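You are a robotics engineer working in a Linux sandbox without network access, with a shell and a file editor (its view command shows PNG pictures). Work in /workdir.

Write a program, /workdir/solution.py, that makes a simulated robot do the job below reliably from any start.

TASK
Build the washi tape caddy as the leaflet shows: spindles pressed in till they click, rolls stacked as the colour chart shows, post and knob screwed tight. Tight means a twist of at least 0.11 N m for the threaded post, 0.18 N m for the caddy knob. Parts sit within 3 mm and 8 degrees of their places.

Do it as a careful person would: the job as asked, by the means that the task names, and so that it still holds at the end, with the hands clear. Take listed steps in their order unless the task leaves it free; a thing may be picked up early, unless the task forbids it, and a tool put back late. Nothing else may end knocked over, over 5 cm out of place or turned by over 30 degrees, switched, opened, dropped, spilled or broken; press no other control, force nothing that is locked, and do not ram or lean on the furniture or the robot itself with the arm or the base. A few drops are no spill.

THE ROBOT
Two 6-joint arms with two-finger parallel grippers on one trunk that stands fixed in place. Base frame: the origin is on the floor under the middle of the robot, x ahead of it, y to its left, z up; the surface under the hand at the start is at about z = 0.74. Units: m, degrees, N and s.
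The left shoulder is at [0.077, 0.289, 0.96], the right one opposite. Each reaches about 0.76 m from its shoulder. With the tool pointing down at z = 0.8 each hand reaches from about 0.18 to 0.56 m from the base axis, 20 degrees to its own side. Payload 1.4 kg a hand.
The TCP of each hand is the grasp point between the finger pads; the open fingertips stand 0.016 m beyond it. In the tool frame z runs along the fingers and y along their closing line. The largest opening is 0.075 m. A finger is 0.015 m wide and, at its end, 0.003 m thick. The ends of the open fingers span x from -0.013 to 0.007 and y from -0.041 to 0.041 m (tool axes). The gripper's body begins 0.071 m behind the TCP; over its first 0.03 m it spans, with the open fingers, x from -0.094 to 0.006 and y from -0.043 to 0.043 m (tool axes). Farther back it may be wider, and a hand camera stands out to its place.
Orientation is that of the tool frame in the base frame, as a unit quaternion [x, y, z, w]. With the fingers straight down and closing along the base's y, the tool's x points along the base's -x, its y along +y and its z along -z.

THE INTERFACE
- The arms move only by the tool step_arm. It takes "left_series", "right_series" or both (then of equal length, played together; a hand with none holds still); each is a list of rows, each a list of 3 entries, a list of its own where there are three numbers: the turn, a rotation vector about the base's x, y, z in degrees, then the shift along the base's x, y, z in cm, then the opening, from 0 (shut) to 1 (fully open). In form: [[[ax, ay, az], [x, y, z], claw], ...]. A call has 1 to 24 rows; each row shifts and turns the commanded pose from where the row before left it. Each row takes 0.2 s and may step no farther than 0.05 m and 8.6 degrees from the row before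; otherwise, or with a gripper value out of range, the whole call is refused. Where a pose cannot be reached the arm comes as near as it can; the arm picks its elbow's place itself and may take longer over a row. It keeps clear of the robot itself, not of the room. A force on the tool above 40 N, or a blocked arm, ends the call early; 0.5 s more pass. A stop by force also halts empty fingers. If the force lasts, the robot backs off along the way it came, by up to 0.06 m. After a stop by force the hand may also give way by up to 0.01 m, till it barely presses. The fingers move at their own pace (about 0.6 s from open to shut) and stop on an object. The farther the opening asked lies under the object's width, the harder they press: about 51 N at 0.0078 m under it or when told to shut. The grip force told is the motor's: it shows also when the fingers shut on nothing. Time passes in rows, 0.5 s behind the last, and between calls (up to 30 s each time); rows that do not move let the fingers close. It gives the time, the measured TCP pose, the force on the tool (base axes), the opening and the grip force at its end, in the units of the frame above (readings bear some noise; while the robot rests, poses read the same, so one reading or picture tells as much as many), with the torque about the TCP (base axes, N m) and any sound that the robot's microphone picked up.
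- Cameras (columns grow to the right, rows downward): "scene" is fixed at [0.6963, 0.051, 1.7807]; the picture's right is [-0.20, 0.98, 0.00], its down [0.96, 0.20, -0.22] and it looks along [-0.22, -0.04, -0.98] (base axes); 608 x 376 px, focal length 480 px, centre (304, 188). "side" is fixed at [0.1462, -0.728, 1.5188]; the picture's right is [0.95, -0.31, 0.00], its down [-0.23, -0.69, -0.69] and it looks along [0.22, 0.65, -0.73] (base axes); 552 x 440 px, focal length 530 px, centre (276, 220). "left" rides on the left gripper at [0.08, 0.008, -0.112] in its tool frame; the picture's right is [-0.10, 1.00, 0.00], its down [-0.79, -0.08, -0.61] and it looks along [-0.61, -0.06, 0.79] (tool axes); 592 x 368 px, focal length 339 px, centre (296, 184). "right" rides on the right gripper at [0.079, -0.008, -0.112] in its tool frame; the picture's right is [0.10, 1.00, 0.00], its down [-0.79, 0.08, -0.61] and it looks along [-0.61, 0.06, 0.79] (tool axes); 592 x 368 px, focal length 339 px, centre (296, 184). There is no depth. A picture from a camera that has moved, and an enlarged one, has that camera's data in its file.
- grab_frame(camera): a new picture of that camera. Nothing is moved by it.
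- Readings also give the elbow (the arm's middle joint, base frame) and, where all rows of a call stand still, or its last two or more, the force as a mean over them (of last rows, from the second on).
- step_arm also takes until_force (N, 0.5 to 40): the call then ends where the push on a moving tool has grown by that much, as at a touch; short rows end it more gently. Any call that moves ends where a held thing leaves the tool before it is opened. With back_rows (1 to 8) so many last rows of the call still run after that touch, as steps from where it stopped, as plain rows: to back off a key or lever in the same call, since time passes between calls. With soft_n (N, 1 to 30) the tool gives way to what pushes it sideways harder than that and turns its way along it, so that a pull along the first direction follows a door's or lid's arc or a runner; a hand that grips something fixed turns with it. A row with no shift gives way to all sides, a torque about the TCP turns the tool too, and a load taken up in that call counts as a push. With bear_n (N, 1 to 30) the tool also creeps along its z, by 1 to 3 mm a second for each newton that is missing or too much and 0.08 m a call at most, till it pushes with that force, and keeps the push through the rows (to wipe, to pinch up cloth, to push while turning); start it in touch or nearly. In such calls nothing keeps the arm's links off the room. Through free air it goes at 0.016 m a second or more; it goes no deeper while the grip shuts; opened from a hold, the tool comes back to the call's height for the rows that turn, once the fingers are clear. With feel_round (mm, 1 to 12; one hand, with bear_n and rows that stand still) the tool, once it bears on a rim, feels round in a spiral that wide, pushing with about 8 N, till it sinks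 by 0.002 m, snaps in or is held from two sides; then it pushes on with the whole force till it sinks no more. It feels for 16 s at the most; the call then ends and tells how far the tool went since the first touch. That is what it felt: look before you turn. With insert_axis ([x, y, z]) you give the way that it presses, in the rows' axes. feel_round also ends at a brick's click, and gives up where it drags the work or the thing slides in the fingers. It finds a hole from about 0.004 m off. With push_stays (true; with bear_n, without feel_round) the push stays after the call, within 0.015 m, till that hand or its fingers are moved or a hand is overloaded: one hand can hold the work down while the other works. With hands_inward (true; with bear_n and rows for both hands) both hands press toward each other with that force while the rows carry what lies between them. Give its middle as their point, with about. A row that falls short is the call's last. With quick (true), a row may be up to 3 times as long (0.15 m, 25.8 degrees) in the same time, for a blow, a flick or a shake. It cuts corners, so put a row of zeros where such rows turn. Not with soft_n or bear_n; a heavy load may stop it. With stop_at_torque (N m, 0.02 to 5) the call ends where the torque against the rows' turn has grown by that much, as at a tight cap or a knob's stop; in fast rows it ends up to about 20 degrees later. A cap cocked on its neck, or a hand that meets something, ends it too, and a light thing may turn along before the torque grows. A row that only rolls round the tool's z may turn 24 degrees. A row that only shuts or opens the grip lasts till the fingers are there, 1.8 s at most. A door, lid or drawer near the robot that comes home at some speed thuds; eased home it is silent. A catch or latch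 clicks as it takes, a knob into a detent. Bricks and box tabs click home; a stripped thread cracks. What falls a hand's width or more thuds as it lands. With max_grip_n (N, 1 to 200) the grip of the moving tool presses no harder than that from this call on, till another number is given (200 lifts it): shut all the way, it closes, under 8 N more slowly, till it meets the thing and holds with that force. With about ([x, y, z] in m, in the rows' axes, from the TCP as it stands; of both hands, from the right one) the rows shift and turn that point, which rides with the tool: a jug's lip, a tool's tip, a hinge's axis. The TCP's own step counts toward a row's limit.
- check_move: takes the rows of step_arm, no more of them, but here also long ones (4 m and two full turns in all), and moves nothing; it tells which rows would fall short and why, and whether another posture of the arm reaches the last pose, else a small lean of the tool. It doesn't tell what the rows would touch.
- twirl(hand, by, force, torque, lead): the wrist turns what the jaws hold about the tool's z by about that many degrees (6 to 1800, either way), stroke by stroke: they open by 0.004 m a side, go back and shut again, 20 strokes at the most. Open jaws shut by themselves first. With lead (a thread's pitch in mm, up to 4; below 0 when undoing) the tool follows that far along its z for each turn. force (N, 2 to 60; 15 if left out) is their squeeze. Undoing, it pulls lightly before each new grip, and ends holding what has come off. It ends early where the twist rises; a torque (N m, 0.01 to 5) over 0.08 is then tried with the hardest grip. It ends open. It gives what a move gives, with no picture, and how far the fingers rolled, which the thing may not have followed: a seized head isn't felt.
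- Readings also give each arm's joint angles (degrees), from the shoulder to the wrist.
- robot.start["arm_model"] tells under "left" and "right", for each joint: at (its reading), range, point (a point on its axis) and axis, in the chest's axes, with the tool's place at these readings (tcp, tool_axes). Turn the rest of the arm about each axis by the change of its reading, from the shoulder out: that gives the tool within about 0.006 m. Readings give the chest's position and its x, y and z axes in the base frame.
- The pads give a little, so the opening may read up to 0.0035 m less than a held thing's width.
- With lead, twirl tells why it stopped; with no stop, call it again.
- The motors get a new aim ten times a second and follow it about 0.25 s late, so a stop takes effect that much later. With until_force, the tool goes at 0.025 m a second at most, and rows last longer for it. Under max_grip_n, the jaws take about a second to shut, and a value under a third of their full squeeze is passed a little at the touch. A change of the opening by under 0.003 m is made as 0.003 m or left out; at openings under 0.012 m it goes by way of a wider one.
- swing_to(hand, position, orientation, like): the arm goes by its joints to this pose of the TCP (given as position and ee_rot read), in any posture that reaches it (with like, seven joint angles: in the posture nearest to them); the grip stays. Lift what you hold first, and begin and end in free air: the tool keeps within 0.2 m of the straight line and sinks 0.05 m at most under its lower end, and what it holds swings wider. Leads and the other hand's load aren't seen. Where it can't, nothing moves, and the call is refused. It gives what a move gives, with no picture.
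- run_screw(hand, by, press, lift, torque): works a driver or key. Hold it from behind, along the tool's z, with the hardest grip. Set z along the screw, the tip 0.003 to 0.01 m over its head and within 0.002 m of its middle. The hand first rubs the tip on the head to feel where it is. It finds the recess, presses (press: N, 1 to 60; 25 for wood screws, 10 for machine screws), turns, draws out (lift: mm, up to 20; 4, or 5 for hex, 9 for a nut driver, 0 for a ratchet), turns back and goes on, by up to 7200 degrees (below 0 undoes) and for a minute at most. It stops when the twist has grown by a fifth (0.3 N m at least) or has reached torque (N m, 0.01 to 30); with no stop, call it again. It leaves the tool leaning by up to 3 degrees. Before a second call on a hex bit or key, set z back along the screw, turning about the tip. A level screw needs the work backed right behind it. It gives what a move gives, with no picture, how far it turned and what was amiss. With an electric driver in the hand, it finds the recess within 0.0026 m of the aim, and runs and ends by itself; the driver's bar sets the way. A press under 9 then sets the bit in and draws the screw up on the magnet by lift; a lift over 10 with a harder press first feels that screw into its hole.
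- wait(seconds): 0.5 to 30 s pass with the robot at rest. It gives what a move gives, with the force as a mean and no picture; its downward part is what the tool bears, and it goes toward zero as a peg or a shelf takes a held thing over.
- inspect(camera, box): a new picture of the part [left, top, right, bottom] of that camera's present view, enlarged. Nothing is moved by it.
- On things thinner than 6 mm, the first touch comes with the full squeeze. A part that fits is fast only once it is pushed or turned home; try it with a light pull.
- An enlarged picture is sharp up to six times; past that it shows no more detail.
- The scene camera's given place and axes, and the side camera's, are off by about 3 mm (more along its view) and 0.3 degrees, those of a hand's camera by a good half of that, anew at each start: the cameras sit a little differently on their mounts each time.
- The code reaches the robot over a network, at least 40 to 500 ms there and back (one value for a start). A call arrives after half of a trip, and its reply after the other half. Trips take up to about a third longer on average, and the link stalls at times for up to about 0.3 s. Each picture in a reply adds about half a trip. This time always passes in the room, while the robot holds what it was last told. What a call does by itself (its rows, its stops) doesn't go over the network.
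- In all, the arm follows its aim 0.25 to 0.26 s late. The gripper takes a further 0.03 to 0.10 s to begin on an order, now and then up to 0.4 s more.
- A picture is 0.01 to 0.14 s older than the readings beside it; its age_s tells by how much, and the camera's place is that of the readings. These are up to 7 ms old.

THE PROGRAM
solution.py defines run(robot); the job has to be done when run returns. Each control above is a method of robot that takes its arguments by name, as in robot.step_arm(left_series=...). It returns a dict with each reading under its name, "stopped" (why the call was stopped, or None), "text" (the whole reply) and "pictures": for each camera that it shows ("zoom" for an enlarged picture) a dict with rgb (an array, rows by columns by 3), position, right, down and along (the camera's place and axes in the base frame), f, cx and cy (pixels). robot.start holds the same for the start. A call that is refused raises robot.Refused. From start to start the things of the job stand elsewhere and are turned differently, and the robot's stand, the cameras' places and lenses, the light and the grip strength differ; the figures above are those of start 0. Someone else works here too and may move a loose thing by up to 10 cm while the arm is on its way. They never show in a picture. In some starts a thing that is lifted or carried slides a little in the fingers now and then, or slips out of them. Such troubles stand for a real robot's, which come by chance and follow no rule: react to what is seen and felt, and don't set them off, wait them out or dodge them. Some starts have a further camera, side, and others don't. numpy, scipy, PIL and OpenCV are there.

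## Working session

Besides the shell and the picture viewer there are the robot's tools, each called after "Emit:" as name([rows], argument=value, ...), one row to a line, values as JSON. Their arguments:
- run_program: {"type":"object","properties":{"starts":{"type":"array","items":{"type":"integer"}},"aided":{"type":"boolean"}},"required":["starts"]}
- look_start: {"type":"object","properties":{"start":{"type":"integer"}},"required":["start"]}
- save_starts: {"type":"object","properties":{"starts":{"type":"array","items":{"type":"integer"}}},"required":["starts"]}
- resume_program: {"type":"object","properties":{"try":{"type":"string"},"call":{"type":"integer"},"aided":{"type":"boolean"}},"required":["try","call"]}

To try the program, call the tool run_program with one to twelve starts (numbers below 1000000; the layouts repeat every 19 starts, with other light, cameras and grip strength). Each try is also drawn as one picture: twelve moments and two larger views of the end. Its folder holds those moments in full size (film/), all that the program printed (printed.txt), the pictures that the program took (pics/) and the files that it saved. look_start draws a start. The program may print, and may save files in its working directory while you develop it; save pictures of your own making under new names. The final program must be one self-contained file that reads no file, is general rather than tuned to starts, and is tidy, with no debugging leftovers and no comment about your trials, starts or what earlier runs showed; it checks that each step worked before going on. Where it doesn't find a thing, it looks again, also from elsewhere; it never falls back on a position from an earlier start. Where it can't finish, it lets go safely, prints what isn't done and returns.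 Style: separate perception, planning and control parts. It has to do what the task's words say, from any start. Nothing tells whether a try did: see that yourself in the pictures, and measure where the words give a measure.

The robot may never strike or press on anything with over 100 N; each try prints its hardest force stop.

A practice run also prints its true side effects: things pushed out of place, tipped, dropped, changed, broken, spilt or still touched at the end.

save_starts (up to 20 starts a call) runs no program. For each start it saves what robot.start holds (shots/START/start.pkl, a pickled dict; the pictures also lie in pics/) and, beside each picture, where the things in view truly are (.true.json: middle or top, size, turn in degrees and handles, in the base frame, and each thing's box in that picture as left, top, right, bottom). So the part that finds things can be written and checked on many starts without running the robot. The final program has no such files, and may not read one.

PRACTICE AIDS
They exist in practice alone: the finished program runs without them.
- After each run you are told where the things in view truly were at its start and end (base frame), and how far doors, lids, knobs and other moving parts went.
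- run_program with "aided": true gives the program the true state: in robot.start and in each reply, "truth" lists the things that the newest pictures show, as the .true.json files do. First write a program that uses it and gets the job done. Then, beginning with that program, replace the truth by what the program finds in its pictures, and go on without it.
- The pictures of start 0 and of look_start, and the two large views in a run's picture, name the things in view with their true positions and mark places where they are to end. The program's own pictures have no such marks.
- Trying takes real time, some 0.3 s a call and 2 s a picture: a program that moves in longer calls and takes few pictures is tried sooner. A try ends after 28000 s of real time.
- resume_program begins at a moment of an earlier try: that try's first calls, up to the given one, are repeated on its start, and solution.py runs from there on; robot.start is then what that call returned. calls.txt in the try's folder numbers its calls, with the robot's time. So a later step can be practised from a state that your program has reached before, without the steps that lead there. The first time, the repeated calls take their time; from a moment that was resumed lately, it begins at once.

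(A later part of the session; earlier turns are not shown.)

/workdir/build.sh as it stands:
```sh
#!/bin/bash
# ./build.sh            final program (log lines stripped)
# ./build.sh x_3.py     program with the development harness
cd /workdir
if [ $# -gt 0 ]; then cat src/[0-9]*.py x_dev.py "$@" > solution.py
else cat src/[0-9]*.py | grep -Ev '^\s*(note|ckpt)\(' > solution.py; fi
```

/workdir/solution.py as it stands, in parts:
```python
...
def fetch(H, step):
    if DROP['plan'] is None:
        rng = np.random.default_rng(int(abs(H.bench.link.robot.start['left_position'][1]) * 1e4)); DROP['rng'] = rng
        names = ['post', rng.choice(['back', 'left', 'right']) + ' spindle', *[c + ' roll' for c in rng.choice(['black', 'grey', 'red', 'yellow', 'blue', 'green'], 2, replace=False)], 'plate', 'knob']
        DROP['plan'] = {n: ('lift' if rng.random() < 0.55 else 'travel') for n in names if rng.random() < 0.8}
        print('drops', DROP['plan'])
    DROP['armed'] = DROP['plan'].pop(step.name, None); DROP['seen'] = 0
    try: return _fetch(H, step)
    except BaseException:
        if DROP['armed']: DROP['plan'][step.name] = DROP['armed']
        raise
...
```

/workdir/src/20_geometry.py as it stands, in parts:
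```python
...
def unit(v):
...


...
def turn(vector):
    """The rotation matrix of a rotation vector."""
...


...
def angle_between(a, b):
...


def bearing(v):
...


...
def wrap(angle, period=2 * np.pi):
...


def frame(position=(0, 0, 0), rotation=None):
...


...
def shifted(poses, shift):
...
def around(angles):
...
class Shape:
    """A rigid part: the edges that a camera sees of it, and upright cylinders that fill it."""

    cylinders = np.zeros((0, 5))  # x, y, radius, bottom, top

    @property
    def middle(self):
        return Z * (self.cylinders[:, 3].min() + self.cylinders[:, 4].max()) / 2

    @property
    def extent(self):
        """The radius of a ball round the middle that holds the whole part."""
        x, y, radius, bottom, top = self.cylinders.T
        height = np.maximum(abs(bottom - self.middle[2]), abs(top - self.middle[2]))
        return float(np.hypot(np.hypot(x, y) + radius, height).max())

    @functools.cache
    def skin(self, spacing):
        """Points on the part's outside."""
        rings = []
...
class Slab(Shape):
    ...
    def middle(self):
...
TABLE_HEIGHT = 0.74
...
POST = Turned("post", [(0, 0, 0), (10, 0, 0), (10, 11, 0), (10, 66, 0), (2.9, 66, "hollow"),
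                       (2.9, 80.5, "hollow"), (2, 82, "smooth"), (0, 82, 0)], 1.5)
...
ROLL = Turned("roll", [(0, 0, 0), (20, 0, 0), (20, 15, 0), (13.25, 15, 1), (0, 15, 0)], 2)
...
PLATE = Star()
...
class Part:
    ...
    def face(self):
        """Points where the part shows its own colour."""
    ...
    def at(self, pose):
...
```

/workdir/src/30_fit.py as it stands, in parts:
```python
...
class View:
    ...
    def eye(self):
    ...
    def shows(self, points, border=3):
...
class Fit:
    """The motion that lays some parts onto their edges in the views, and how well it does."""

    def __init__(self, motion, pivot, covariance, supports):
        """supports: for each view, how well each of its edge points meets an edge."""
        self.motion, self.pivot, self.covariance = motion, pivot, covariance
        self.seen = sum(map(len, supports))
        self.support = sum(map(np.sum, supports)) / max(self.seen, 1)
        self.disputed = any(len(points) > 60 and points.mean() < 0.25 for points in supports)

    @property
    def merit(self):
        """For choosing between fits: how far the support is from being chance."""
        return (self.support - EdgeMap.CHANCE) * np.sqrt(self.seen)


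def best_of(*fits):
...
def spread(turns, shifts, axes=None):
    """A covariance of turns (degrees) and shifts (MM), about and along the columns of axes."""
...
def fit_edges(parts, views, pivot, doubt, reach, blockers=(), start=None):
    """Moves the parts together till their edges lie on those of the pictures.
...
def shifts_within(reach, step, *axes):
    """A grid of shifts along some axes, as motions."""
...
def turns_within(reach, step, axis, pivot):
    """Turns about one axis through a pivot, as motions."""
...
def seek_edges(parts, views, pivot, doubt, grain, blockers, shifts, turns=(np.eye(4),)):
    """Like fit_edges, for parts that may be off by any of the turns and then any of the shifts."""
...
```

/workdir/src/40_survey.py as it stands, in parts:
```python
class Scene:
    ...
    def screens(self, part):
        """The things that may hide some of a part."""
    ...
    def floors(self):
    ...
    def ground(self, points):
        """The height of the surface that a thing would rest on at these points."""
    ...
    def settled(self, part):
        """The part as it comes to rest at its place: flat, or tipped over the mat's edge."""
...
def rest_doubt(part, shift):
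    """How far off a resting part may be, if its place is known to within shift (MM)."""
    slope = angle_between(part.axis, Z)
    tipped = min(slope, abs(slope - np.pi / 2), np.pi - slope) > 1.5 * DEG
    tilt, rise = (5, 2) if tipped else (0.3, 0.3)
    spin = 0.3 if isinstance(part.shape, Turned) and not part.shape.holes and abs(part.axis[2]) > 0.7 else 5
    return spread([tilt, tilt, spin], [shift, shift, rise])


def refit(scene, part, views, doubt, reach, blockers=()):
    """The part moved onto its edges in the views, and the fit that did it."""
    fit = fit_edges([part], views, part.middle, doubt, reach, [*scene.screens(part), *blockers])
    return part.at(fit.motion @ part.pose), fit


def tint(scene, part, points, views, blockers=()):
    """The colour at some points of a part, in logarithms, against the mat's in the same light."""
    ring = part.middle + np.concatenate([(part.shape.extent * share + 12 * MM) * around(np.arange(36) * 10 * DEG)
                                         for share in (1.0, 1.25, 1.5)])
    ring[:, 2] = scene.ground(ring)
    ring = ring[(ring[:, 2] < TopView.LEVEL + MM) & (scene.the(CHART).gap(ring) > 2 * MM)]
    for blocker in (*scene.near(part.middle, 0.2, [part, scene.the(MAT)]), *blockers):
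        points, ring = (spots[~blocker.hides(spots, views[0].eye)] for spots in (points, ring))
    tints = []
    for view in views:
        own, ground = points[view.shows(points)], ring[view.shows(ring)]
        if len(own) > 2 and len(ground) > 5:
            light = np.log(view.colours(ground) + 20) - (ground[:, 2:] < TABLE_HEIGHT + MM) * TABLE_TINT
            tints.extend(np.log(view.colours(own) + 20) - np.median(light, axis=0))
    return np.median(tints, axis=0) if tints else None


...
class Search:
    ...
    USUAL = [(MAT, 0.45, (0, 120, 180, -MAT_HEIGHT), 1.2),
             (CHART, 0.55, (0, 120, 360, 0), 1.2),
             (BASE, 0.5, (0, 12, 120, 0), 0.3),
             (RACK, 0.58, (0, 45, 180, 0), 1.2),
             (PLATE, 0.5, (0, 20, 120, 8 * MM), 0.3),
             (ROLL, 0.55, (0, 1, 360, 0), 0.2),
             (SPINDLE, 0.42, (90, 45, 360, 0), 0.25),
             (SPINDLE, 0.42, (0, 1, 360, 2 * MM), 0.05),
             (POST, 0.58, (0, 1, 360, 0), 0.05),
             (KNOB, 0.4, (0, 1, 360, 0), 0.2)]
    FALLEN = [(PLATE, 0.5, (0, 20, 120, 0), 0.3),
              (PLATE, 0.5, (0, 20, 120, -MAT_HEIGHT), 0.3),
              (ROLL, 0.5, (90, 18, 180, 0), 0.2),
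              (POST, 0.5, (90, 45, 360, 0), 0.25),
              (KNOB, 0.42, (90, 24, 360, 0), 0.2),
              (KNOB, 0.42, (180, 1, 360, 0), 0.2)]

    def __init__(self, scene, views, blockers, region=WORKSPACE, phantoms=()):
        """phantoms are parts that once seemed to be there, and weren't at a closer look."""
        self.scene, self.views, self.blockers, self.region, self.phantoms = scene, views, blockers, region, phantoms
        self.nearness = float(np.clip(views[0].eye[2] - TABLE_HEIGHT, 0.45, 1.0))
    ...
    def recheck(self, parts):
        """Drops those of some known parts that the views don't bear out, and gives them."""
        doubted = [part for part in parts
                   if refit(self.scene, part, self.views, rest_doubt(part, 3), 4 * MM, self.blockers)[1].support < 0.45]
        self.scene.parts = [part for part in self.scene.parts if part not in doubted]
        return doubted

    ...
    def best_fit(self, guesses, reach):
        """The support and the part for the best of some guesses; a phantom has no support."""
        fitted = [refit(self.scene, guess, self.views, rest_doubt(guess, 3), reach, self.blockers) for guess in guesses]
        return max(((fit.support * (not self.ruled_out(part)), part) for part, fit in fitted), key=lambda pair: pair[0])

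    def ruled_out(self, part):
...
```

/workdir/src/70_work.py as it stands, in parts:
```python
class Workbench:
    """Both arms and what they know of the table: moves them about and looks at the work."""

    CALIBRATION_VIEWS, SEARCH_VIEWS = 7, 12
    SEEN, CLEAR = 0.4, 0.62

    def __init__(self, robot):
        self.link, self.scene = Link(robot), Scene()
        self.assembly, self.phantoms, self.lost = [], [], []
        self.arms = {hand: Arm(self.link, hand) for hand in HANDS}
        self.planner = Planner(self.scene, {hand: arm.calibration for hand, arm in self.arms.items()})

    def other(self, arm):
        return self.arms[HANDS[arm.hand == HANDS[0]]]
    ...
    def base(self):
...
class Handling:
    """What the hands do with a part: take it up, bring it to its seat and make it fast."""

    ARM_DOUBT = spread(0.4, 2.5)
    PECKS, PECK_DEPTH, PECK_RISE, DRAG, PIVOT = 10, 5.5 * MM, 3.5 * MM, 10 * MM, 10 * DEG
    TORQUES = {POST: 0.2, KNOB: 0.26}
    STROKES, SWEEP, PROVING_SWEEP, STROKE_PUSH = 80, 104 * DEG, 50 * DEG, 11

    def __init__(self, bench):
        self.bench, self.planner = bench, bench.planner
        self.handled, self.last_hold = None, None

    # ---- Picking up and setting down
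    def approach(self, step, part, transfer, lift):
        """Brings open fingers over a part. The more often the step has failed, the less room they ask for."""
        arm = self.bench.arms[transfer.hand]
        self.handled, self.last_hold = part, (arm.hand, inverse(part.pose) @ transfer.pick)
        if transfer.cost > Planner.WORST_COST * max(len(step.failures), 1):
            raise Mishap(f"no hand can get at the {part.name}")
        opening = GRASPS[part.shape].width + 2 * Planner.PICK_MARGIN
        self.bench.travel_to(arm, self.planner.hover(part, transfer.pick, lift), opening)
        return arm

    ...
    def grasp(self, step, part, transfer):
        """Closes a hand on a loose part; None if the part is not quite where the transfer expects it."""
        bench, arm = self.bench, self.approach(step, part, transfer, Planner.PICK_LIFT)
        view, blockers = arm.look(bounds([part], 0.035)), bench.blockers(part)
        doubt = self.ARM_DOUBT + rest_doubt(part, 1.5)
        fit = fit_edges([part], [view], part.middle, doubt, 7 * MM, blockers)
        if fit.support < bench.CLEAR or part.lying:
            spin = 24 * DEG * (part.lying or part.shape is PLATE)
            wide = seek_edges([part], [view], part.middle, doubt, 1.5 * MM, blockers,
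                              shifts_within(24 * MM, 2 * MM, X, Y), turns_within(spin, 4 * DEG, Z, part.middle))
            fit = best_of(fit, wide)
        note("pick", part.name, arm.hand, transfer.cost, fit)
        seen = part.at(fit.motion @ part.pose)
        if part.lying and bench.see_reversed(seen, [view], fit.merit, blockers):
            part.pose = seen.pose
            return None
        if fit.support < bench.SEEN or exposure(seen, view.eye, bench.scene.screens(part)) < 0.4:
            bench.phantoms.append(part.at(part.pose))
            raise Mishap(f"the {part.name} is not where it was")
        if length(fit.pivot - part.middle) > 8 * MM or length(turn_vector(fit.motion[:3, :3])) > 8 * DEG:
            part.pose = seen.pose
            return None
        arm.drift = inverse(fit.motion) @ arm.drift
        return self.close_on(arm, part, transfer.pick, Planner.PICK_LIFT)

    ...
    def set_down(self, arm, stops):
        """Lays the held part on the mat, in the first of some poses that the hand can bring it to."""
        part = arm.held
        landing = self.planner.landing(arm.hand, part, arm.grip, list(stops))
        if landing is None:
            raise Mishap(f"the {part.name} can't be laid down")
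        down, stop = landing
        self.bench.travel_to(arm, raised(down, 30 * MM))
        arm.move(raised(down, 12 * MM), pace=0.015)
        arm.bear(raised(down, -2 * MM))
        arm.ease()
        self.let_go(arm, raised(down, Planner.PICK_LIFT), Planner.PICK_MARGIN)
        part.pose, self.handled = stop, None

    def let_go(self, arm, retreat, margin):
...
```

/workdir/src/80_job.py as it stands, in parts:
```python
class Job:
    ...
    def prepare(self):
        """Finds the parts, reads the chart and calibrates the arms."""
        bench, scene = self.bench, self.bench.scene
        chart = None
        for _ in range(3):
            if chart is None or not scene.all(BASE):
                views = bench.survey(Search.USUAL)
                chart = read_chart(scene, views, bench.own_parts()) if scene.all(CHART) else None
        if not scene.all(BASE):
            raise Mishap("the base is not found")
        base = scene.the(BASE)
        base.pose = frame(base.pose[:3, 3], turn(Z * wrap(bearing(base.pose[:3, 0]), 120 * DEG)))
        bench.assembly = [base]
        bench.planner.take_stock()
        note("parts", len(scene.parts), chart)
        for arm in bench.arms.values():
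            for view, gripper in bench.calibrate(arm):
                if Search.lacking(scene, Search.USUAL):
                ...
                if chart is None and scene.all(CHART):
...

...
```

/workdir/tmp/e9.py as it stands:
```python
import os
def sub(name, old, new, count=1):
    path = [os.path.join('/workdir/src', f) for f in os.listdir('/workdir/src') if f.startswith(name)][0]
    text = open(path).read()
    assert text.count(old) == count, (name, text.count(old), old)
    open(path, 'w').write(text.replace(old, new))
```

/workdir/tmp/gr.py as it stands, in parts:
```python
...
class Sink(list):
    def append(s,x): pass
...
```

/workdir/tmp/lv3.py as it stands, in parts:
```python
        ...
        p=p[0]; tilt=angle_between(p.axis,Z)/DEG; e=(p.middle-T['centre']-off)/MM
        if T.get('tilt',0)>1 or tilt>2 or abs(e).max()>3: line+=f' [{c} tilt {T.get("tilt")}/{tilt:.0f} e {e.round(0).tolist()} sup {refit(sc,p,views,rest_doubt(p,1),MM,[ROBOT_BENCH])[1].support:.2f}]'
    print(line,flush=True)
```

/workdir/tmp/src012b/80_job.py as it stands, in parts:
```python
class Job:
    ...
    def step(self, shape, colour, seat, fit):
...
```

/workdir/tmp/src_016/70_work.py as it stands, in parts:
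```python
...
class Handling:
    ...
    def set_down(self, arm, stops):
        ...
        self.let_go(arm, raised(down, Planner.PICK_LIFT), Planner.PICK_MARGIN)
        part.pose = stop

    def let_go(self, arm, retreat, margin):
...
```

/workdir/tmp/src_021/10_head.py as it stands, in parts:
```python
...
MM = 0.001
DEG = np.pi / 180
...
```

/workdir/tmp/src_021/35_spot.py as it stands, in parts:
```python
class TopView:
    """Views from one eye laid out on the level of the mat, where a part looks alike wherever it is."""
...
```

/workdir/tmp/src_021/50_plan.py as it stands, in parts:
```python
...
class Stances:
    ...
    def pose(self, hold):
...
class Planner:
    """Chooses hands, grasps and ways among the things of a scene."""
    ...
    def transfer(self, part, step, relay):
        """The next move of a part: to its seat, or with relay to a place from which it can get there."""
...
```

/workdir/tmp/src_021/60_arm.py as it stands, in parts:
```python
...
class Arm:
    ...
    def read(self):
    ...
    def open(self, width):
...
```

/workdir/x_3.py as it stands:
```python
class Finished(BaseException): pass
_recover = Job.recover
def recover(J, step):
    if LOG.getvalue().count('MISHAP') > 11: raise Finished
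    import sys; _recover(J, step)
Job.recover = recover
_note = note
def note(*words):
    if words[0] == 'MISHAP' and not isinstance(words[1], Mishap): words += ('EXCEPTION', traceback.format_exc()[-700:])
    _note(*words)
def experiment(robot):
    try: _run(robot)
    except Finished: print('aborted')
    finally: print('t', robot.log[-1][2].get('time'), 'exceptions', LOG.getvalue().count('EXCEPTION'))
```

View /workdir/tmp/o.png

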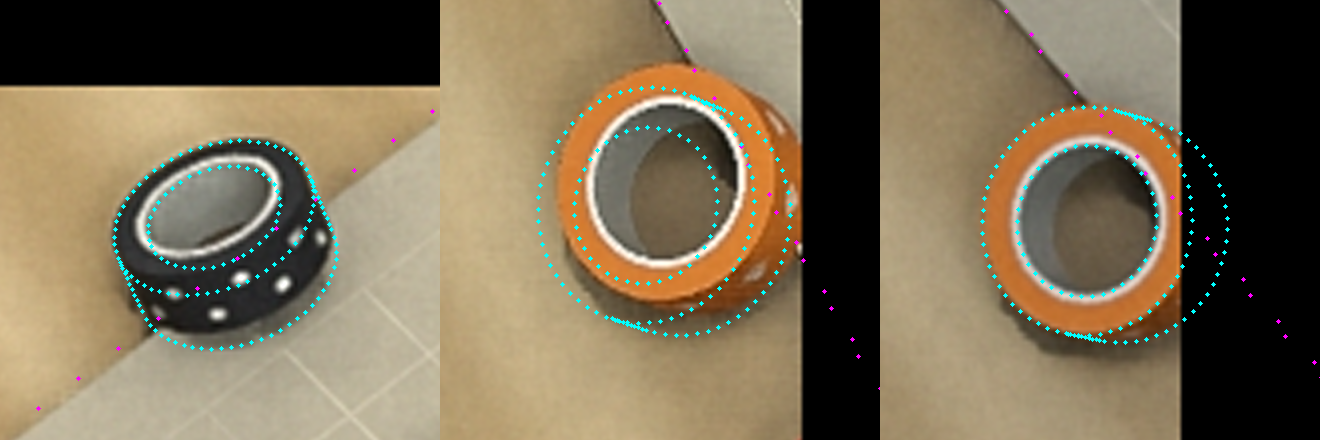

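```bash
cd /workdir/tmp; cat > e25.py <<'E'
from e9 import sub
sub('40','''    guesses = []
    for level in sorted({TABLE_HEIGHT, *(floor.pose[2, 3] for floor in scene.floors())}):
        sight = (part.middle - eye) / (part.middle[2] - eye[2])
        moved = part.at(shifted(part.pose, sight * (level - TopView.LEVEL)))
        for nudge in np.array([(0, 0, 0), (3, 3, 0), (-3, -3, 0), (3, -3, 0), (-3, 3, 0)]) * MM:
            if abs(scene.ground(moved.middle + nudge) - level) < MM:
                rested = scene.settled(moved.at(shifted(moved.pose, nudge)))
                back = part.middle + sight * (rested.middle[2] - part.middle[2]) - rested.middle
                guess = rested.at(shifted(rested.pose, back))
''','''    guesses, mark = [], part.face.mean(0)
    sight = (mark - eye) / (mark[2] - eye[2])
    for level in sorted({TABLE_HEIGHT, *(floor.pose[2, 3] for floor in scene.floors())}):
        moved = part.at(shifted(part.pose, sight * (level - TopView.LEVEL)))
        for nudge in np.array([(0, 0, 0), *itertools.product((-3, 3), (-3, 3), [0]), *itertools.product((-6, 6), (-6, 6), [0])]) * MM:
            if abs(scene.ground(moved.middle + nudge) - level) < MM:
                rested = scene.settled(moved.at(shifted(moved.pose, nudge)))
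                back = mark - rested.face.mean(0)
                guess = rested.at(shifted(rested.pose, back - sight * back[2]))
''')
E
python e25.py; python lv4.py; (python lv3.py 0 > a.txt &  python lv3.py 1 > b.txt; wait); cat a.txt b.txt
```

```text
65 black [665. 294. 755.] [105.86 365.26   6.35]
  match 0.63 [-5.07 -7.16  1.5 ]
     guess [-4.3  -8.49 -0.26] 20 90 [(np.float64(0.31), 17, [-4.0, -7.0, -1.0]), (np.float64(0.56), 17, [-3.0, -5.0, -0.0])]
     guess [-4.95 -6.97  1.15] 0 0 [(np.float64(0.34), 0, [-5.0, -8.0, 1.0]), (np.float64(0.33), 0, [-5.0, -8.0, 1.0])]
60 orange [338. 139. 753.] [-178.49  208.65    3.9 ]
  match 0.71 [1.71 0.53 3.5 ]
     guess [ 3.68  2.12 -0.27] 14 180 [(np.float64(0.94), 18, [6.0, 3.0, 0.0]), (np.float64(0.94), 18, [6.0, 3.0, 0.0])]
     guess [ 0.08  2.37 -0.88] 14 0 [(np.float64(0.4), 3, [2.0, 3.0, -1.0]), (np.float64(0.59), 4, [5.0, 3.0, -1.0])]
     guess [ 2.06  4.12 -5.5 ] 0 0 [(np.float64(0.47), 0, [3.0, 5.0, -6.0]), (np.float64(0.52), 0, [5.0, 4.0, -5.0])]
94 grey [ 260. -440.  753.] [-150.07 -367.75    4.13]
  match 0.65 [4.84 0.51 3.5 ]
     guess [3.53 2.14 0.45] 18 -90 [(np.float64(0.42), 17, [3.0, 1.0, 0.0]), (np.float64(0.41), 17, [3.0, 1.0, 0.0])]
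     guess [5.01 1.3  0.42] 16 -135 [(np.float64(0.32), 19, [6.0, 1.0, 0.0]), (np.float64(0.36), 24, [5.0, 1.0, 1.0])]
39 (1) 10s lacking [] [black tilt 0/4 e [-3.0, -0.0, -3.0] sup 0.75]
42 (4) 9s lacking [] [black tilt 17/24 e [1.0, 3.0, -3.0] sup 0.76] [yellow tilt 19/18 e [-0.0, 4.0, -2.0] sup 0.87]
48 (10) 10s lacking [] [blue tilt 17/18 e [1.0, -3.0, -4.0] sup 0.85]
55 (17) 9s lacking [] [brown tilt 18/19 e [-0.0, -1.0, -3.0] sup 0.83]
58 (1) 10s lacking [] [black tilt 0/3 e [-1.0, 2.0, -3.0] sup 0.95]
60 (3) 11s lacking [] [white tilt 18/18 e [0.0, -2.0, 1.0] sup 0.95] [red tilt 18/19 e [-0.0, 1.0, -2.0] sup 0.90] [orange tilt 17/18 e [0.0, 0.0, -0.0] sup 0.93]
62 (5) 10s lacking [] [grey tilt 0/1 e [-0.0, 2.0, -5.0] sup 0.93]
64 (7) 10s lacking [('roll', 1)] [brown missing, tilt 17]
66 (9) 12s lacking [] [white tilt 0/6 e [-0.0, -0.0, 1.0] sup 0.99] [red tilt 14/16 e [-0.0, 1.0, -2.0] sup 0.91]
75 (18) 9s lacking [] [grey tilt 19/20 e [-1.0, 0.0, -3.0] sup 0.95]
41 (3) 11s lacking [('roll', 1)] [white tilt 18/17 e [2.0, 1.0, -0.0] sup 0.87] [red tilt 18/19 e [-0.0, -0.0, -1.0] sup 0.80] [orange missing, tilt 17]
44 (6) 11s lacking []
49 (11) 10s lacking [] [white tilt 18/19 e [0.0, 0.0, -2.0] sup 0.93] [pink tilt 19/20 e [0.0, 0.0, -3.0] sup 0.90] [teal tilt 0/7 e [-0.0, -1.0, 3.0] sup 0.91]
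57 (0) 9s lacking [] [white tilt 15/15 e [0.0, 1.0, 0.0] sup 0.86]
59 (2) 10s lacking [] [orange tilt 19/18 e [-1.0, 0.0, 1.0] sup 0.92] [yellow tilt 18/18 e [-0.0, 1.0, -2.0] sup 0.94] [pink tilt 20/20 e [-0.0, -0.0, -2.0] sup 0.95]
61 (4) 10s lacking [('roll', 1), ('post', 1)] [black missing, tilt 17] [yellow tilt 19/20 e [1.0, 2.0, -4.0] sup 0.90]
63 (6) 12s lacking [] [pink tilt 0/1 e [-1.0, 1.0, -4.0] sup 0.97]
65 (8) 10s lacking [('roll', 1)] [black missing, tilt 25] [blue tilt 16/14 e [1.0, 0.0, -3.0] sup 0.79]
70 (13) 9s lacking [] [blue tilt 23/10 e [-1.0, 1.0, -3.0] sup 0.72]
94 (18) 8s lacking [('roll', 1)] [grey missing, tilt 19]
```

```bash
cd /workdir/tmp; cat > e26.py <<'E'
from e9 import sub
sub('40','''    guesses, mark = [], part.face.mean(0)
    sight = (mark - eye) / (mark[2] - eye[2])
    for level in sorted({TABLE_HEIGHT, *(floor.pose[2, 3] for floor in scene.floors())}):
        moved = part.at(shifted(part.pose, sight * (level - TopView.LEVEL)))
        for nudge in np.array([(0, 0, 0), *itertools.product((-3, 3), (-3, 3), [0]), *itertools.product((-6, 6), (-6, 6), [0])]) * MM:
            if abs(scene.ground(moved.middle + nudge) - level) < MM:
                rested = scene.settled(moved.at(shifted(moved.pose, nudge)))
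                back = mark - rested.face.mean(0)
                guess = rested.at(shifted(rested.pose, back - sight * back[2]))
''','''    guesses, sight = [], (part.middle - eye) / (part.middle[2] - eye[2])
    for level in sorted({TABLE_HEIGHT, *(floor.pose[2, 3] for floor in scene.floors())}):
        moved = part.at(shifted(part.pose, sight * (level - TopView.LEVEL)))
        for nudge in np.array([(0, 0, 0), (4, 4, 0), (-4, -4, 0), (4, -4, 0), (-4, 4, 0)]) * MM:
            if abs(scene.ground(moved.middle + nudge) - level) < MM:
                rested = scene.settled(moved.at(shifted(moved.pose, nudge)))
                back = part.middle + sight * (rested.middle[2] - part.middle[2]) - rested.middle
                guess = rested.at(shifted(rested.pose, back))
''')
sub('20','''    @property
    def lookalikes(self):''','''    @property
    def tipped(self):
        slope = angle_between(self.axis, Z)
        return min(slope, abs(slope - np.pi / 2), np.pi - slope) > 1.5 * DEG

    @property
    def lookalikes(self):''')
sub('40','''    slope = angle_between(part.axis, Z)
    tipped = min(slope, abs(slope - np.pi / 2), np.pi - slope) > 1.5 * DEG
    tilt, rise = (5, 2) if tipped else (0.3, 0.3)
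''','''    tilt, rise = (5, 2) if part.tipped else (0.3, 0.3)
''')
sub('40','''def refit(scene, part, views, doubt, reach, blockers=()):
    """The part moved onto its edges in the views, and the fit that did it."""
    fit = fit_edges([part], views, part.middle, doubt, reach, [*scene.screens(part), *blockers])
    return part.at(fit.motion @ part.pose), fit
''','''def refit(scene, part, views, reach, blockers):
    """A resting part moved onto its edges in the views, and how well they bear it out."""
    doubt, blockers = rest_doubt(part, 3), [*scene.screens(part), *blockers]
    fit = fit_edges([part], views, part.middle, doubt, reach, blockers)
    views = [view for view in views if view.shows(part.middle, -30)]
    if part.tipped and views and fit.support < 0.85:
        tilts = turns_within(8 * DEG, 4 * DEG, unit(np.cross(Z, part.axis)), part.middle)
        fit = best_of(fit, seek_edges([part], views, part.middle, doubt, MM, blockers, shifts_within(7 * MM, MM, X, Y), tilts))
    return part.at(fit.motion @ part.pose), fit.support
''')
sub('40','''        doubted = [part for part in parts
                   if refit(self.scene, part, self.views, rest_doubt(part, 3), 4 * MM, self.blockers)[1].support < 0.45]
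''','''        doubted = [part for part in parts if refit(self.scene, part, self.views, 4 * MM, self.blockers)[1] < 0.45]
''')
sub('40','''        fitted = [refit(self.scene, guess, self.views, rest_doubt(guess, 3), reach, self.blockers) for guess in guesses]
        return max(((fit.support * (not self.ruled_out(part)), part) for part, fit in fitted), key=lambda pair: pair[0])
''','''        fitted = [refit(self.scene, guess, self.views, reach, self.blockers) for guess in guesses]
        return max(((support * (not self.ruled_out(part)), part) for part, support in fitted), key=lambda pair: pair[0])
''')
E
python e26.py; grep -n "refit(" ../src/*; sed -i 's/refit(sc,p,views,rest_doubt(p,1),MM,\[ROBOT_BENCH\])\[1\].support/fit_edges([p],views,p.middle,rest_doubt(p,1),MM,sc.screens(p)).support/' lv3.py; (python lv3.py 0 > a.txt &  python lv3.py 1 > b.txt; wait); cat a.txt b.txt
```

```text
../src/40_survey.py:89:def refit(scene, part, views, reach, blockers):
../src/40_survey.py:207:        doubted = [part for part in parts if refit(self.scene, part, self.views, 4 * MM, self.blockers)[1] < 0.45]
../src/40_survey.py:279:        fitted = [refit(self.scene, guess, self.views, reach, self.blockers) for guess in guesses]
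39 (1) 10s lacking []
42 (4) 9s lacking [] [black tilt 17/18 e [1.0, 4.0, -2.0] sup 0.88] [yellow tilt 19/19 e [-0.0, 4.0, -2.0] sup 0.86]
48 (10) 10s lacking [] [blue tilt 17/17 e [1.0, -4.0, -5.0] sup 0.86]
55 (17) 9s lacking [] [brown tilt 18/19 e [-1.0, -1.0, -3.0] sup 0.83]
58 (1) 10s lacking [] [black tilt 0/2 e [-1.0, 3.0, -5.0] sup 0.96]
60 (3) 12s lacking [] [white tilt 18/18 e [0.0, -3.0, 1.0] sup 0.95] [red tilt 18/19 e [-0.0, 0.0, -2.0] sup 0.90] [orange tilt 17/18 e [0.0, 0.0, -1.0] sup 0.94]
62 (5) 11s lacking [] [grey tilt 0/1 e [-1.0, 2.0, -6.0] sup 0.93]
64 (7) 10s lacking [] [brown tilt 17/17 e [-0.0, -1.0, -3.0] sup 0.85]
66 (9) 12s lacking [] [white tilt 0/6 e [-0.0, -0.0, 1.0] sup 0.99] [red tilt 14/16 e [-0.0, 1.0, -2.0] sup 0.90]
75 (18) 11s lacking [] [black tilt 0/1 e [1.0, 3.0, -4.0] sup 0.97] [grey tilt 19/20 e [-1.0, 0.0, -3.0] sup 0.96]
41 (3) 10s lacking [] [white tilt 18/17 e [2.0, 1.0, -0.0] sup 0.86] [red tilt 18/19 e [0.0, 1.0, -4.0] sup 0.81] [orange tilt 17/19 e [-0.0, -0.0, -2.0] sup 0.91]
44 (6) 11s lacking []
49 (11) 9s lacking [] [white tilt 18/19 e [1.0, 0.0, -2.0] sup 0.93] [pink tilt 19/20 e [1.0, 0.0, -3.0] sup 0.91]
57 (0) 9s lacking [] [white tilt 15/15 e [0.0, 1.0, -0.0] sup 0.86]
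59 (2) 10s lacking [] [orange tilt 19/18 e [-1.0, 0.0, 1.0] sup 0.91] [yellow tilt 18/18 e [-0.0, 1.0, -3.0] sup 0.94] [pink tilt 20/20 e [-0.0, -0.0, -2.0] sup 0.95]
61 (4) 10s lacking [('post', 1)] [black tilt 17/19 e [1.0, 1.0, -4.0] sup 0.89] [yellow tilt 19/20 e [0.0, 2.0, -4.0] sup 0.91]
63 (6) 12s lacking []
65 (8) 11s lacking [] [black tilt 25/28 e [-1.0, 1.0, -3.0] sup 0.73] [blue tilt 16/14 e [1.0, 0.0, -4.0] sup 0.80]
70 (13) 9s lacking [] [blue tilt 23/25 e [-1.0, 1.0, -5.0] sup 0.92]
94 (18) 11s lacking [] [black tilt 0/4 e [-2.0, -2.0, -3.0] sup 0.72] [grey tilt 19/19 e [1.0, 0.0, -1.0] sup 0.85]
```

```bash
cd /workdir/tmp; cat > e27.py <<'E'
from e9 import sub
sub('20','''    def tipped(self):
        slope = angle_between(self.axis, Z)
        return min(slope, abs(slope - np.pi / 2), np.pi - slope) > 1.5 * DEG
''','''    def slant(self):
        """How far the part is from standing or lying flat."""
        return abs(wrap(angle_between(self.axis, Z), np.pi / 2))

    @property
    def tipped(self):
        return self.slant > 1.5 * DEG
''')
sub('40','''(5, 2) if part.tipped''','''(5, 0.8) if part.tipped''')
sub('40','''    return part.at(fit.motion @ part.pose), fit.support
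''','''    fitted = part.at(fit.motion @ part.pose)
    return fitted, fit.support * (fitted.slant > part.slant / 2 - DEG)
''')
E
python e27.py; (python lv3.py 0 > a.txt &  python lv3.py 1 > b.txt; wait); cat a.txt b.txt
```

```text
39 (1) 11s lacking []
42 (4) 10s lacking [] [black tilt 17/18 e [1.0, 3.0, -1.0] sup 0.87] [yellow tilt 19/19 e [-0.0, 4.0, -2.0] sup 0.85]
48 (10) 12s lacking [] [blue tilt 17/18 e [1.0, -2.0, -2.0] sup 0.84]
55 (17) 10s lacking [] [brown tilt 18/19 e [0.0, -0.0, -1.0] sup 0.81]
58 (1) 10s lacking []
60 (3) 12s lacking [] [white tilt 18/17 e [0.0, -3.0, -0.0] sup 0.94] [red tilt 18/19 e [-0.0, 0.0, -1.0] sup 0.90] [orange tilt 17/18 e [0.0, 0.0, -1.0] sup 0.93]
62 (5) 11s lacking []
64 (7) 10s lacking [] [brown tilt 17/16 e [-0.0, 0.0, -0.0] sup 0.82]
66 (9) 10s lacking [] [white tilt 0/6 e [-0.0, -0.0, -0.0] sup 0.99] [red tilt 14/16 e [-0.0, 0.0, -0.0] sup 0.90]
75 (18) 10s lacking [] [grey tilt 19/20 e [-1.0, 1.0, -0.0] sup 0.95]
41 (3) 12s lacking [] [white tilt 18/17 e [2.0, 1.0, -0.0] sup 0.87] [red tilt 18/20 e [-0.0, -0.0, -1.0] sup 0.79] [orange tilt 17/19 e [-0.0, -1.0, -1.0] sup 0.88]
44 (6) 12s lacking []
49 (11) 10s lacking [] [white tilt 18/19 e [0.0, 0.0, -1.0] sup 0.92] [pink tilt 19/20 e [0.0, 1.0, -2.0] sup 0.90]
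57 (0) 10s lacking [] [white tilt 15/15 e [0.0, 1.0, 0.0] sup 0.86]
59 (2) 11s lacking [] [orange tilt 19/18 e [-1.0, 0.0, 0.0] sup 0.91] [yellow tilt 18/18 e [-0.0, 1.0, -1.0] sup 0.93] [pink tilt 20/20 e [-0.0, -0.0, -1.0] sup 0.96]
61 (4) 11s lacking [('post', 1)] [black tilt 17/19 e [1.0, 0.0, -1.0] sup 0.84] [yellow tilt 19/20 e [1.0, 1.0, -2.0] sup 0.88]
63 (6) 12s lacking []
65 (8) 10s lacking [] [black tilt 25/28 e [-2.0, -0.0, -1.0] sup 0.71] [blue tilt 16/13 e [1.0, 0.0, -1.0] sup 0.79]
70 (13) 9s lacking [] [blue tilt 23/25 e [-0.0, 1.0, -2.0] sup 0.86]
94 (18) 11s lacking [] [black tilt 0/4 e [-0.0, -2.0, -1.0] sup 0.68] [grey tilt 19/19 e [1.0, 1.0, -0.0] sup 0.84]
```

```bash
cd /workdir/tmp; cat > e28.py <<'E'
from e9 import sub
sub('40','(POST, 0.58, (0, 1, 360, 0), 0.05)','(POST, 0.52, (0, 1, 360, 0), 0.05)')
sub('40','(ROLL, 0.5, (90, 18, 180, 0), 0.2)','(ROLL, 0.58, (90, 18, 180, 0), 0.2)')
sub('40','''def tint(scene, part''','''def fit_closely(part, view, blockers):
    """The fit of a resting part in a hand's view from near by; it may be shifted, turned or tipped."""
    doubt, shifts = spread(0.4, 2.5) + rest_doubt(part, 1.5), shifts_within(24 * MM, 2 * MM, X, Y)
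    fit = fit_edges([part], [view], part.middle, doubt, 7 * MM, blockers)
    if fit.support < Fit.CLEAR or part.lying:
        turns = turns_within(24 * DEG * (part.lying or part.shape is PLATE), 4 * DEG, Z, part.middle)
        fit = best_of(fit, seek_edges([part], [view], part.middle, doubt, 1.5 * MM, blockers, shifts, turns))
    if fit.support < Fit.CLEAR:
        tilts = [tilt for axis in around(np.arange(4) * 45 * DEG) for tilt in turns_within(20 * DEG, 10 * DEG, axis, part.middle)]
        tipped = seek_edges([part], [view], part.middle, doubt + spread([5, 5, 0], [0, 0, 3]), 1.5 * MM, blockers, shifts, tilts)
        fit = tipped if tipped.support > Fit.CLEAR + 0.08 else fit
    return fit


def tint(scene, part''')
sub('30','''    """The motion that lays some parts onto their edges in the views, and how well it does."""

''','''    """The motion that lays some parts onto their edges in the views, and how well it does."""

    SEEN, CLEAR = 0.4, 0.62

''')
sub('70','''    SEEN, CLEAR = 0.4, 0.62
''','')
sub('70','''        doubt = self.ARM_DOUBT + rest_doubt(part, 1.5)
        fit = fit_edges([part], [view], part.middle, doubt, 7 * MM, blockers)
        if fit.support < bench.CLEAR or part.lying:
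            spin = 24 * DEG * (part.lying or part.shape is PLATE)
            wide = seek_edges([part], [view], part.middle, doubt, 1.5 * MM, blockers,
                              shifts_within(24 * MM, 2 * MM, X, Y), turns_within(spin, 4 * DEG, Z, part.middle))
            fit = best_of(fit, wide)
''','''        fit = fit_closely(part, view, blockers)
''')
sub('70','''    ARM_DOUBT = spread(0.4, 2.5)
''','')
sub('70','''        part.pose, self.handled = stop, None
''','''        part.pose = stop
''')
sub('70','''        if transfer.cost > Planner.WORST_COST * max(len(step.failures), 1):
''','''        if np.isinf(transfer.cost):
            self.bench.phantoms.append(part.at(part.pose))
        if transfer.cost > Planner.WORST_COST * max(len(step.failures), 1):
''')
sub('80','''frame(base.pose[:3, 3], turn(Z * wrap(bearing(base.pose[:3, 0]), 120 * DEG)))''','''frame(base.pose[:3, 3], turn(Z * wrap(bearing(base.pose[:3, 0]), 120 * DEG)))''')
import re
p='/workdir/src/70_work.py'; t=open(p).read(); t=re.sub(r'(self|bench)\.(SEEN|CLEAR)',r'Fit.\2',t); open(p,'w').write(t)
E
python e28.py; grep -n "SEEN\|CLEAR\b\|ARM_DOUBT" ../src/* ../x_dev.py ../mock.py; cd ..; cat mock.py | head -120
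```

```text
../src/30_fit.py:150:    SEEN, CLEAR = 0.4, 0.62
../src/40_survey.py:105:    if fit.support < Fit.CLEAR or part.lying:
../src/40_survey.py:108:    if fit.support < Fit.CLEAR:
../src/40_survey.py:111:        fit = tipped if tipped.support > Fit.CLEAR + 0.08 else fit
../src/70_work.py:91:        if fit.support > Fit.SEEN:
../src/70_work.py:127:        return fit.support > Fit.SEEN or fit.merit > 7.5
../src/70_work.py:156:        if fit.support < Fit.CLEAR:
../src/70_work.py:190:            if fit.support > Fit.SEEN and fit.merit > 1.04 * merit:
../src/70_work.py:210:        if not (whole and self.see_reversed(seen, views, fit.merit, blockers)) and (fit.support < Fit.SEEN or fit.disputed):
../src/70_work.py:224:        if fit.support < Fit.SEEN:
../src/70_work.py:285:        if fit.support < Fit.SEEN or exposure(seen, view.eye, bench.scene.screens(part)) < 0.4:
"""kinematic mock: perception is stubbed, catches exceptions and planning failures"""
from replay import *
import time,traceback
from scipy.spatial.transform import Rotation as Ro
def mock(i,extra,verbose=False):
    G=program(*extra); frame,MM=G['frame'],.001
    st=pickle.load(open(f'/workdir/shots/{i}/start.pkl','rb')); M=pickle.load(open('/workdir/tmp/maps.pkl','rb'))[i]
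    class Ref(Exception): pass
    class R:
        replay=True; Refused=Ref; start=st
        def __init__(s):
            s.p={h:frame(st[h+'_position'],Ro.from_quat(st[h+'_ee_rot']).as_matrix()) for h in G['HANDS']}; s.w=dict(left=.075,right=.075); s.t=0; s.pics=0; s.n=0; s.turned=0; s.calls=0
        def reply(s,stopped=None,text=''):
            r=dict(st,stopped=stopped,text=text,pictures={},time=round(s.t,1),heard='snap' if s.n%3==0 else None); s.n+=1
            for h,p in s.p.items(): r.update({h+'_position':p[:3,3].tolist(),h+'_ee_rot':Ro.from_matrix(p[:3,:3]).as_quat().tolist(),h+'_grip_width':s.w[h],h+'_wrist_force':[0,0,0],h+'_mean force':[0,0,0]})
            return r
        def step_arm(s,**a):
            stopped=None; n=0; s.calls+=1
            for h in G['HANDS']:
                rows=a.get(h+'_series')
                if rows is None: continue
                assert 1<=len(rows)<=24; n=len(rows)
                for t,d,c in rows:
                    assert np.linalg.norm(t)<=8.6 and np.linalg.norm(d)<=5 and 0<=c<=1,(t,d,c)
                    s.p[h]=G['stepped'](s.p[h],np.r_[np.radians(t),np.array(d)/100]); w=c*.075
                    L=G['Linkage']([.06,.3 if h=='left' else -.3,.96]); sl=L.slack(L.joints(s.p[h]))
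                    if sl<-.01: print('  out of range',h,np.degrees(L.joints(s.p[h])).round(),round(float(sl),3),[f.name for f in traceback.extract_stack() if 'src' in f.filename][-6:-2],[l for l in G['LOG'].getvalue().split('\n') if 'STEP' in l][-1:])
                    if c==0: w=G['CUR'][0]
                    if abs(w-s.w[h])>.002: s.t+=.4
                    s.w[h]=w
                    if 'stop_at_torque' in a:
                        s.turned+=abs(t[2])
                        if s.turned>1500: stopped='the torque grew'; break
            s.t+=.2*n+.8; return s.reply(stopped,'')
        def grab_frame(s,camera): s.pics+=1; p=st['pictures'][camera]; return dict(s.reply(),pictures={camera:p,'zoom':p})
        def inspect(s,camera,box):
            p=st['pictures'][camera]; assert box[0]>=0 and box[1]>=0 and box[2]<=p['rgb'].shape[1] and box[3]<=p['rgb'].shape[0],box
            return s.grab_frame(camera)
    r=R(); G['CUR']=[0]; W=G['Workbench']; H=G['Handling']
    G['fit_edges']=lambda parts,views,pivot,doubt,reach,blockers=(),start=None: G['Fit'](np.eye(4),pivot,doubt,[np.full(100,.9)])
    G['seek_edges']=lambda parts,views,pivot,doubt,*a: G['Fit'](np.eye(4),pivot,doubt,[np.full(100,.9)])
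    def run(self,wanted):
        if not self.scene.parts:
            self.scene.parts=[G['Part'](G['SHAPES'][n],p,c) for n,p,c in M]
            if not self.scene.all(G['POST']): self.scene.parts.append(G['Part'](G['POST'],G['shifted'](frame(self.scene.the(G['BASE']).pose[:3,3]),[.07,-.135,-.0175])))
    G['Search'].run=run; W.calibrate=lambda s,a:[]; W.search_closely=lambda s,w:None
    G['read_chart']=lambda *a:{'back':['black','brown','grey','white'],'left':['red','orange','yellow','pink'],'right':['purple','blue','teal','green']}
    pick=H.grasp
    def p2(s,part,T,*a): G['CUR'][0]=G['GRASPS'][part.shape].width-.001; r.turned=0; return pick(s,part,T,*a)
    H.grasp=p2; W.see_seated=lambda s,part,step,views:0. if len(views)>1 else np.inf
    route=G['Planner'].route
    def r2(s,hand,start,goal,balls,obs):
        J=route(s,hand,start,goal,balls,obs); c=s.calibrations[hand]; g=G['room'](G['placed'](c.linkage.tool(J),balls),obs)
        if g.min()<min(g[0],g[-1],.012)-.001: print('  tight route',hand,np.round([g[0],g.min(),g[-1]],4),g.argmin(),[f.name for f in traceback.extract_stack() if 'src' in f.filename][-5:],[l for l in G['LOG'].getvalue().split('\n') if 'STEP' in l][-1:],[(o.name,o.middle.round(3)) for o in obs if G['room'](G['placed'](c.linkage.tool(J[g.argmin()])[None],balls),[o])[0]<g.min()+1e-6],c.linkage.tool(J[[0,g.argmin(),-1]])[:,:3,3].round(3))
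        return J
    G['Planner'].route=r2
    t=time.time(); G['run'](r); L=G['LOG'].getvalue().split('\n')
    print(i,'sim',round(r.t),'pics',r.pics,'calls',r.calls,[l for l in L if 'MISHAP' in l][:3],sum('STEP' in l for l in L),'relays',sum('set down' in l for l in L),flush=True)
    if verbose: print('\n'.join(l[:100] for l in L if any(k in l for k in ('STEP','pick','place','stroke','set down'))))
if __name__=='__main__':
    for i in sys.argv[2:]: mock(int(i),sys.argv[1].split(','),len(sys.argv)==3)
```

```bash
cd /workdir; (timeout 500 python mock.py x_3.py 0 5 > tmp/a.txt 2>&1 & (cd tmp; timeout 500 python h4.py 60 64 65 94 > b.txt 2>&1); wait); cat tmp/a.txt | cut -c1-250; grep -v "^      " tmp/b.txt | cut -c1-220
```

```text
The caddy is built.
t 900.8 exceptions 0
calls 549 cpu 38
0 sim 901 pics 201 calls 348 [] 18 relays 3
The caddy is built.
t 851.0 exceptions 0
calls 535 cpu 117
5 sim 851 pics 196 calls 339 [] 18 relays 1
s023_start60 633 knob phantoms []
   -> [(array([ 0.53, -0.18,  0.77]), array([ 0.97, -0.26, -0.  ]))] 4
s023_start60 656 knob phantoms [([0.534, -0.178, 0.767], [-0.0, -0.0, 1.0])]
   -> [(array([ 0.53, -0.18,  0.77]), array([ 0.97, -0.25, -0.  ]))] 4
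s023_start64 591 knob phantoms []
   -> [(array([ 0.36, -0.02,  0.76]), array([0.64, 0.77, 0.  ]))] 4
s023_start64 611 knob phantoms [([0.367, -0.018, 0.766], [-0.0, 0.0, 1.0])]
   -> [(array([ 0.36, -0.02,  0.76]), array([0.64, 0.77, 0.  ]))] 4
s023_start64 670 knob phantoms []
   -> [(array([ 0.36, -0.02,  0.76]), array([0.64, 0.77, 0.  ]))] 4
s023_start64 690 knob phantoms [([0.367, -0.018, 0.766], [-0.0, 0.0, 1.0])]
   -> [(array([ 0.36, -0.02,  0.76]), array([0.64, 0.77, 0.  ]))] 4
s023_start64 745 knob phantoms []
   -> [(array([ 0.36, -0.02,  0.76]), array([0.64, 0.77, 0.  ]))] 4
s023_start64 778 knob phantoms []
   -> [(array([0.41, 0.  , 0.77]), array([0., 0., 1.]))] 0
s023_start64 811 knob phantoms []
   -> [(array([0.41, 0.  , 0.77]), array([0., 0., 1.]))] 0
s023_start64 831 knob phantoms [([0.405, 0.0, 0.766], [0.0, 0.0, 1.0])]
   -> [(array([ 0.41, -0.  ,  0.76]), array([-0.84,  0.54,  0.  ]))] 4
s023_start65 86 post phantoms []
   -> [(array([ 0.65, -0.18,  0.79]), array([-0.01,  0.  ,  1.  ]))] 11
s023_start65 215 back spindle phantoms []
   -> [(array([0.57, 0.16, 0.76]), array([-0.91,  0.42, -0.  ])), (array([0.56, 0.22, 0.76]), array([ 0.23, -0.97,  0.01])), (array([0.54, 0.08, 0.76]), array([ 0.21, -0.98,  0.  ]))] 7
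s023_start65 353 black roll phantoms [([0.671, 0.293, 0.748], [-0.0, 0.0, 1.0])]
   -> [(array([0.66, 0.29, 0.76]), array([0.32, 0.95, 0.  ]))] 4
s023_start65 366 black roll phantoms [([0.671, 0.293, 0.748], [-0.0, 0.0, 1.0])]
   -> [(array([0.66, 0.29, 0.76]), array([0.32, 0.95, 0.  ]))] 4
s023_start94 56 post phantoms []
   -> [(array([ 0.5 , -0.18,  0.79]), array([ 0., -0.,  1.]))] 12
s023_start94 196 left spindle phantoms []
   -> [(array([0.35, 0.06, 0.76]), array([ 0.06,  1.  , -0.  ])), (array([0.35, 0.26, 0.76]), array([-0.98, -0.2 , -0.  ]))] 6
s023_start94 270 black roll phantoms []
   -> [] 5
s023_start94 285 black roll phantoms [([0.278, 0.261, 0.752], [-0.3, 0.0, 1.0])]
   -> [(array([0.29, 0.17, 0.76]), array([-0.,  0.,  1.]))] 5
s023_start94 302 black roll phantoms [([0.278, 0.261, 0.752], [-0.3, 0.0, 1.0]), ([0.286, 0.166, 0.753], [-0.1, 0.0, 1.0])]
   -> [] 5
s023_start94 332 black roll phantoms [([0.278, 0.261, 0.752], [-0.3, 0.0, 1.0]), ([0.286, 0.166, 0.753], [-0.1, 0.0, 1.0]), ([0.292, 0.156, 0.769], [-0.3, 0.9, -0.0])]
   -> [] 5
s023_start94 386 black roll phantoms []
   -> [(array([0.29, 0.17, 0.76]), array([-0.,  0.,  1.]))] 5
s023_start94 403 black roll phantoms [([0.286, 0.166, 0.753], [-0.1, 0.0, 1.0])]
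   -> [] 4
s023_start94 458 black roll phantoms []
   -> [(array([0.29, 0.17, 0.76]), array([-0.,  0.,  1.]))] 6
s023_start94 509 grey roll phantoms [([0.259, -0.444, 0.747], [0.0, -0.0, 1.0])]
   -> [(array([ 0.26, -0.44,  0.75]), array([-0.03, -0.32,  0.95]))] 4
s023_start94 524 grey roll phantoms [([0.259, -0.444, 0.747], [0.0, -0.0, 1.0]), ([0.344, -0.129, 0.769], [-1.0, 0.2, 0.0])]
   -> [(array([ 0.26, -0.44,  0.75]), array([-0.04, -0.32,  0.95]))] 4
s023_start94 543 grey roll phantoms [([0.259, -0.444, 0.747], [0.0, -0.0, 1.0]), ([0.344, -0.129, 0.769], [-1.0, 0.2, 0.0])]
   -> [(array([ 0.26, -0.44,  0.75]), array([-0.03, -0.32,  0.95]))] 4
s023_start94 562 grey roll phantoms [([0.259, -0.444, 0.747], [0.0, -0.0, 1.0]), ([0.344, -0.129, 0.769], [-1.0, 0.2, 0.0])]
   -> [(array([ 0.26, -0.44,  0.75]), array([-0.04, -0.32,  0.95]))] 4
```

```bash
cd /workdir; sed -i "s/        print('drops', DROP\['plan'\])/        DROP['plan'].setdefault('knob', 'lift'); print('drops', DROP['plan'])/" x_8.py; ./build.sh x_8.py; cp -r src tmp/src_024; python -c "import ast;ast.parse(open('solution.py').read())"
```

```text
(no output)
```

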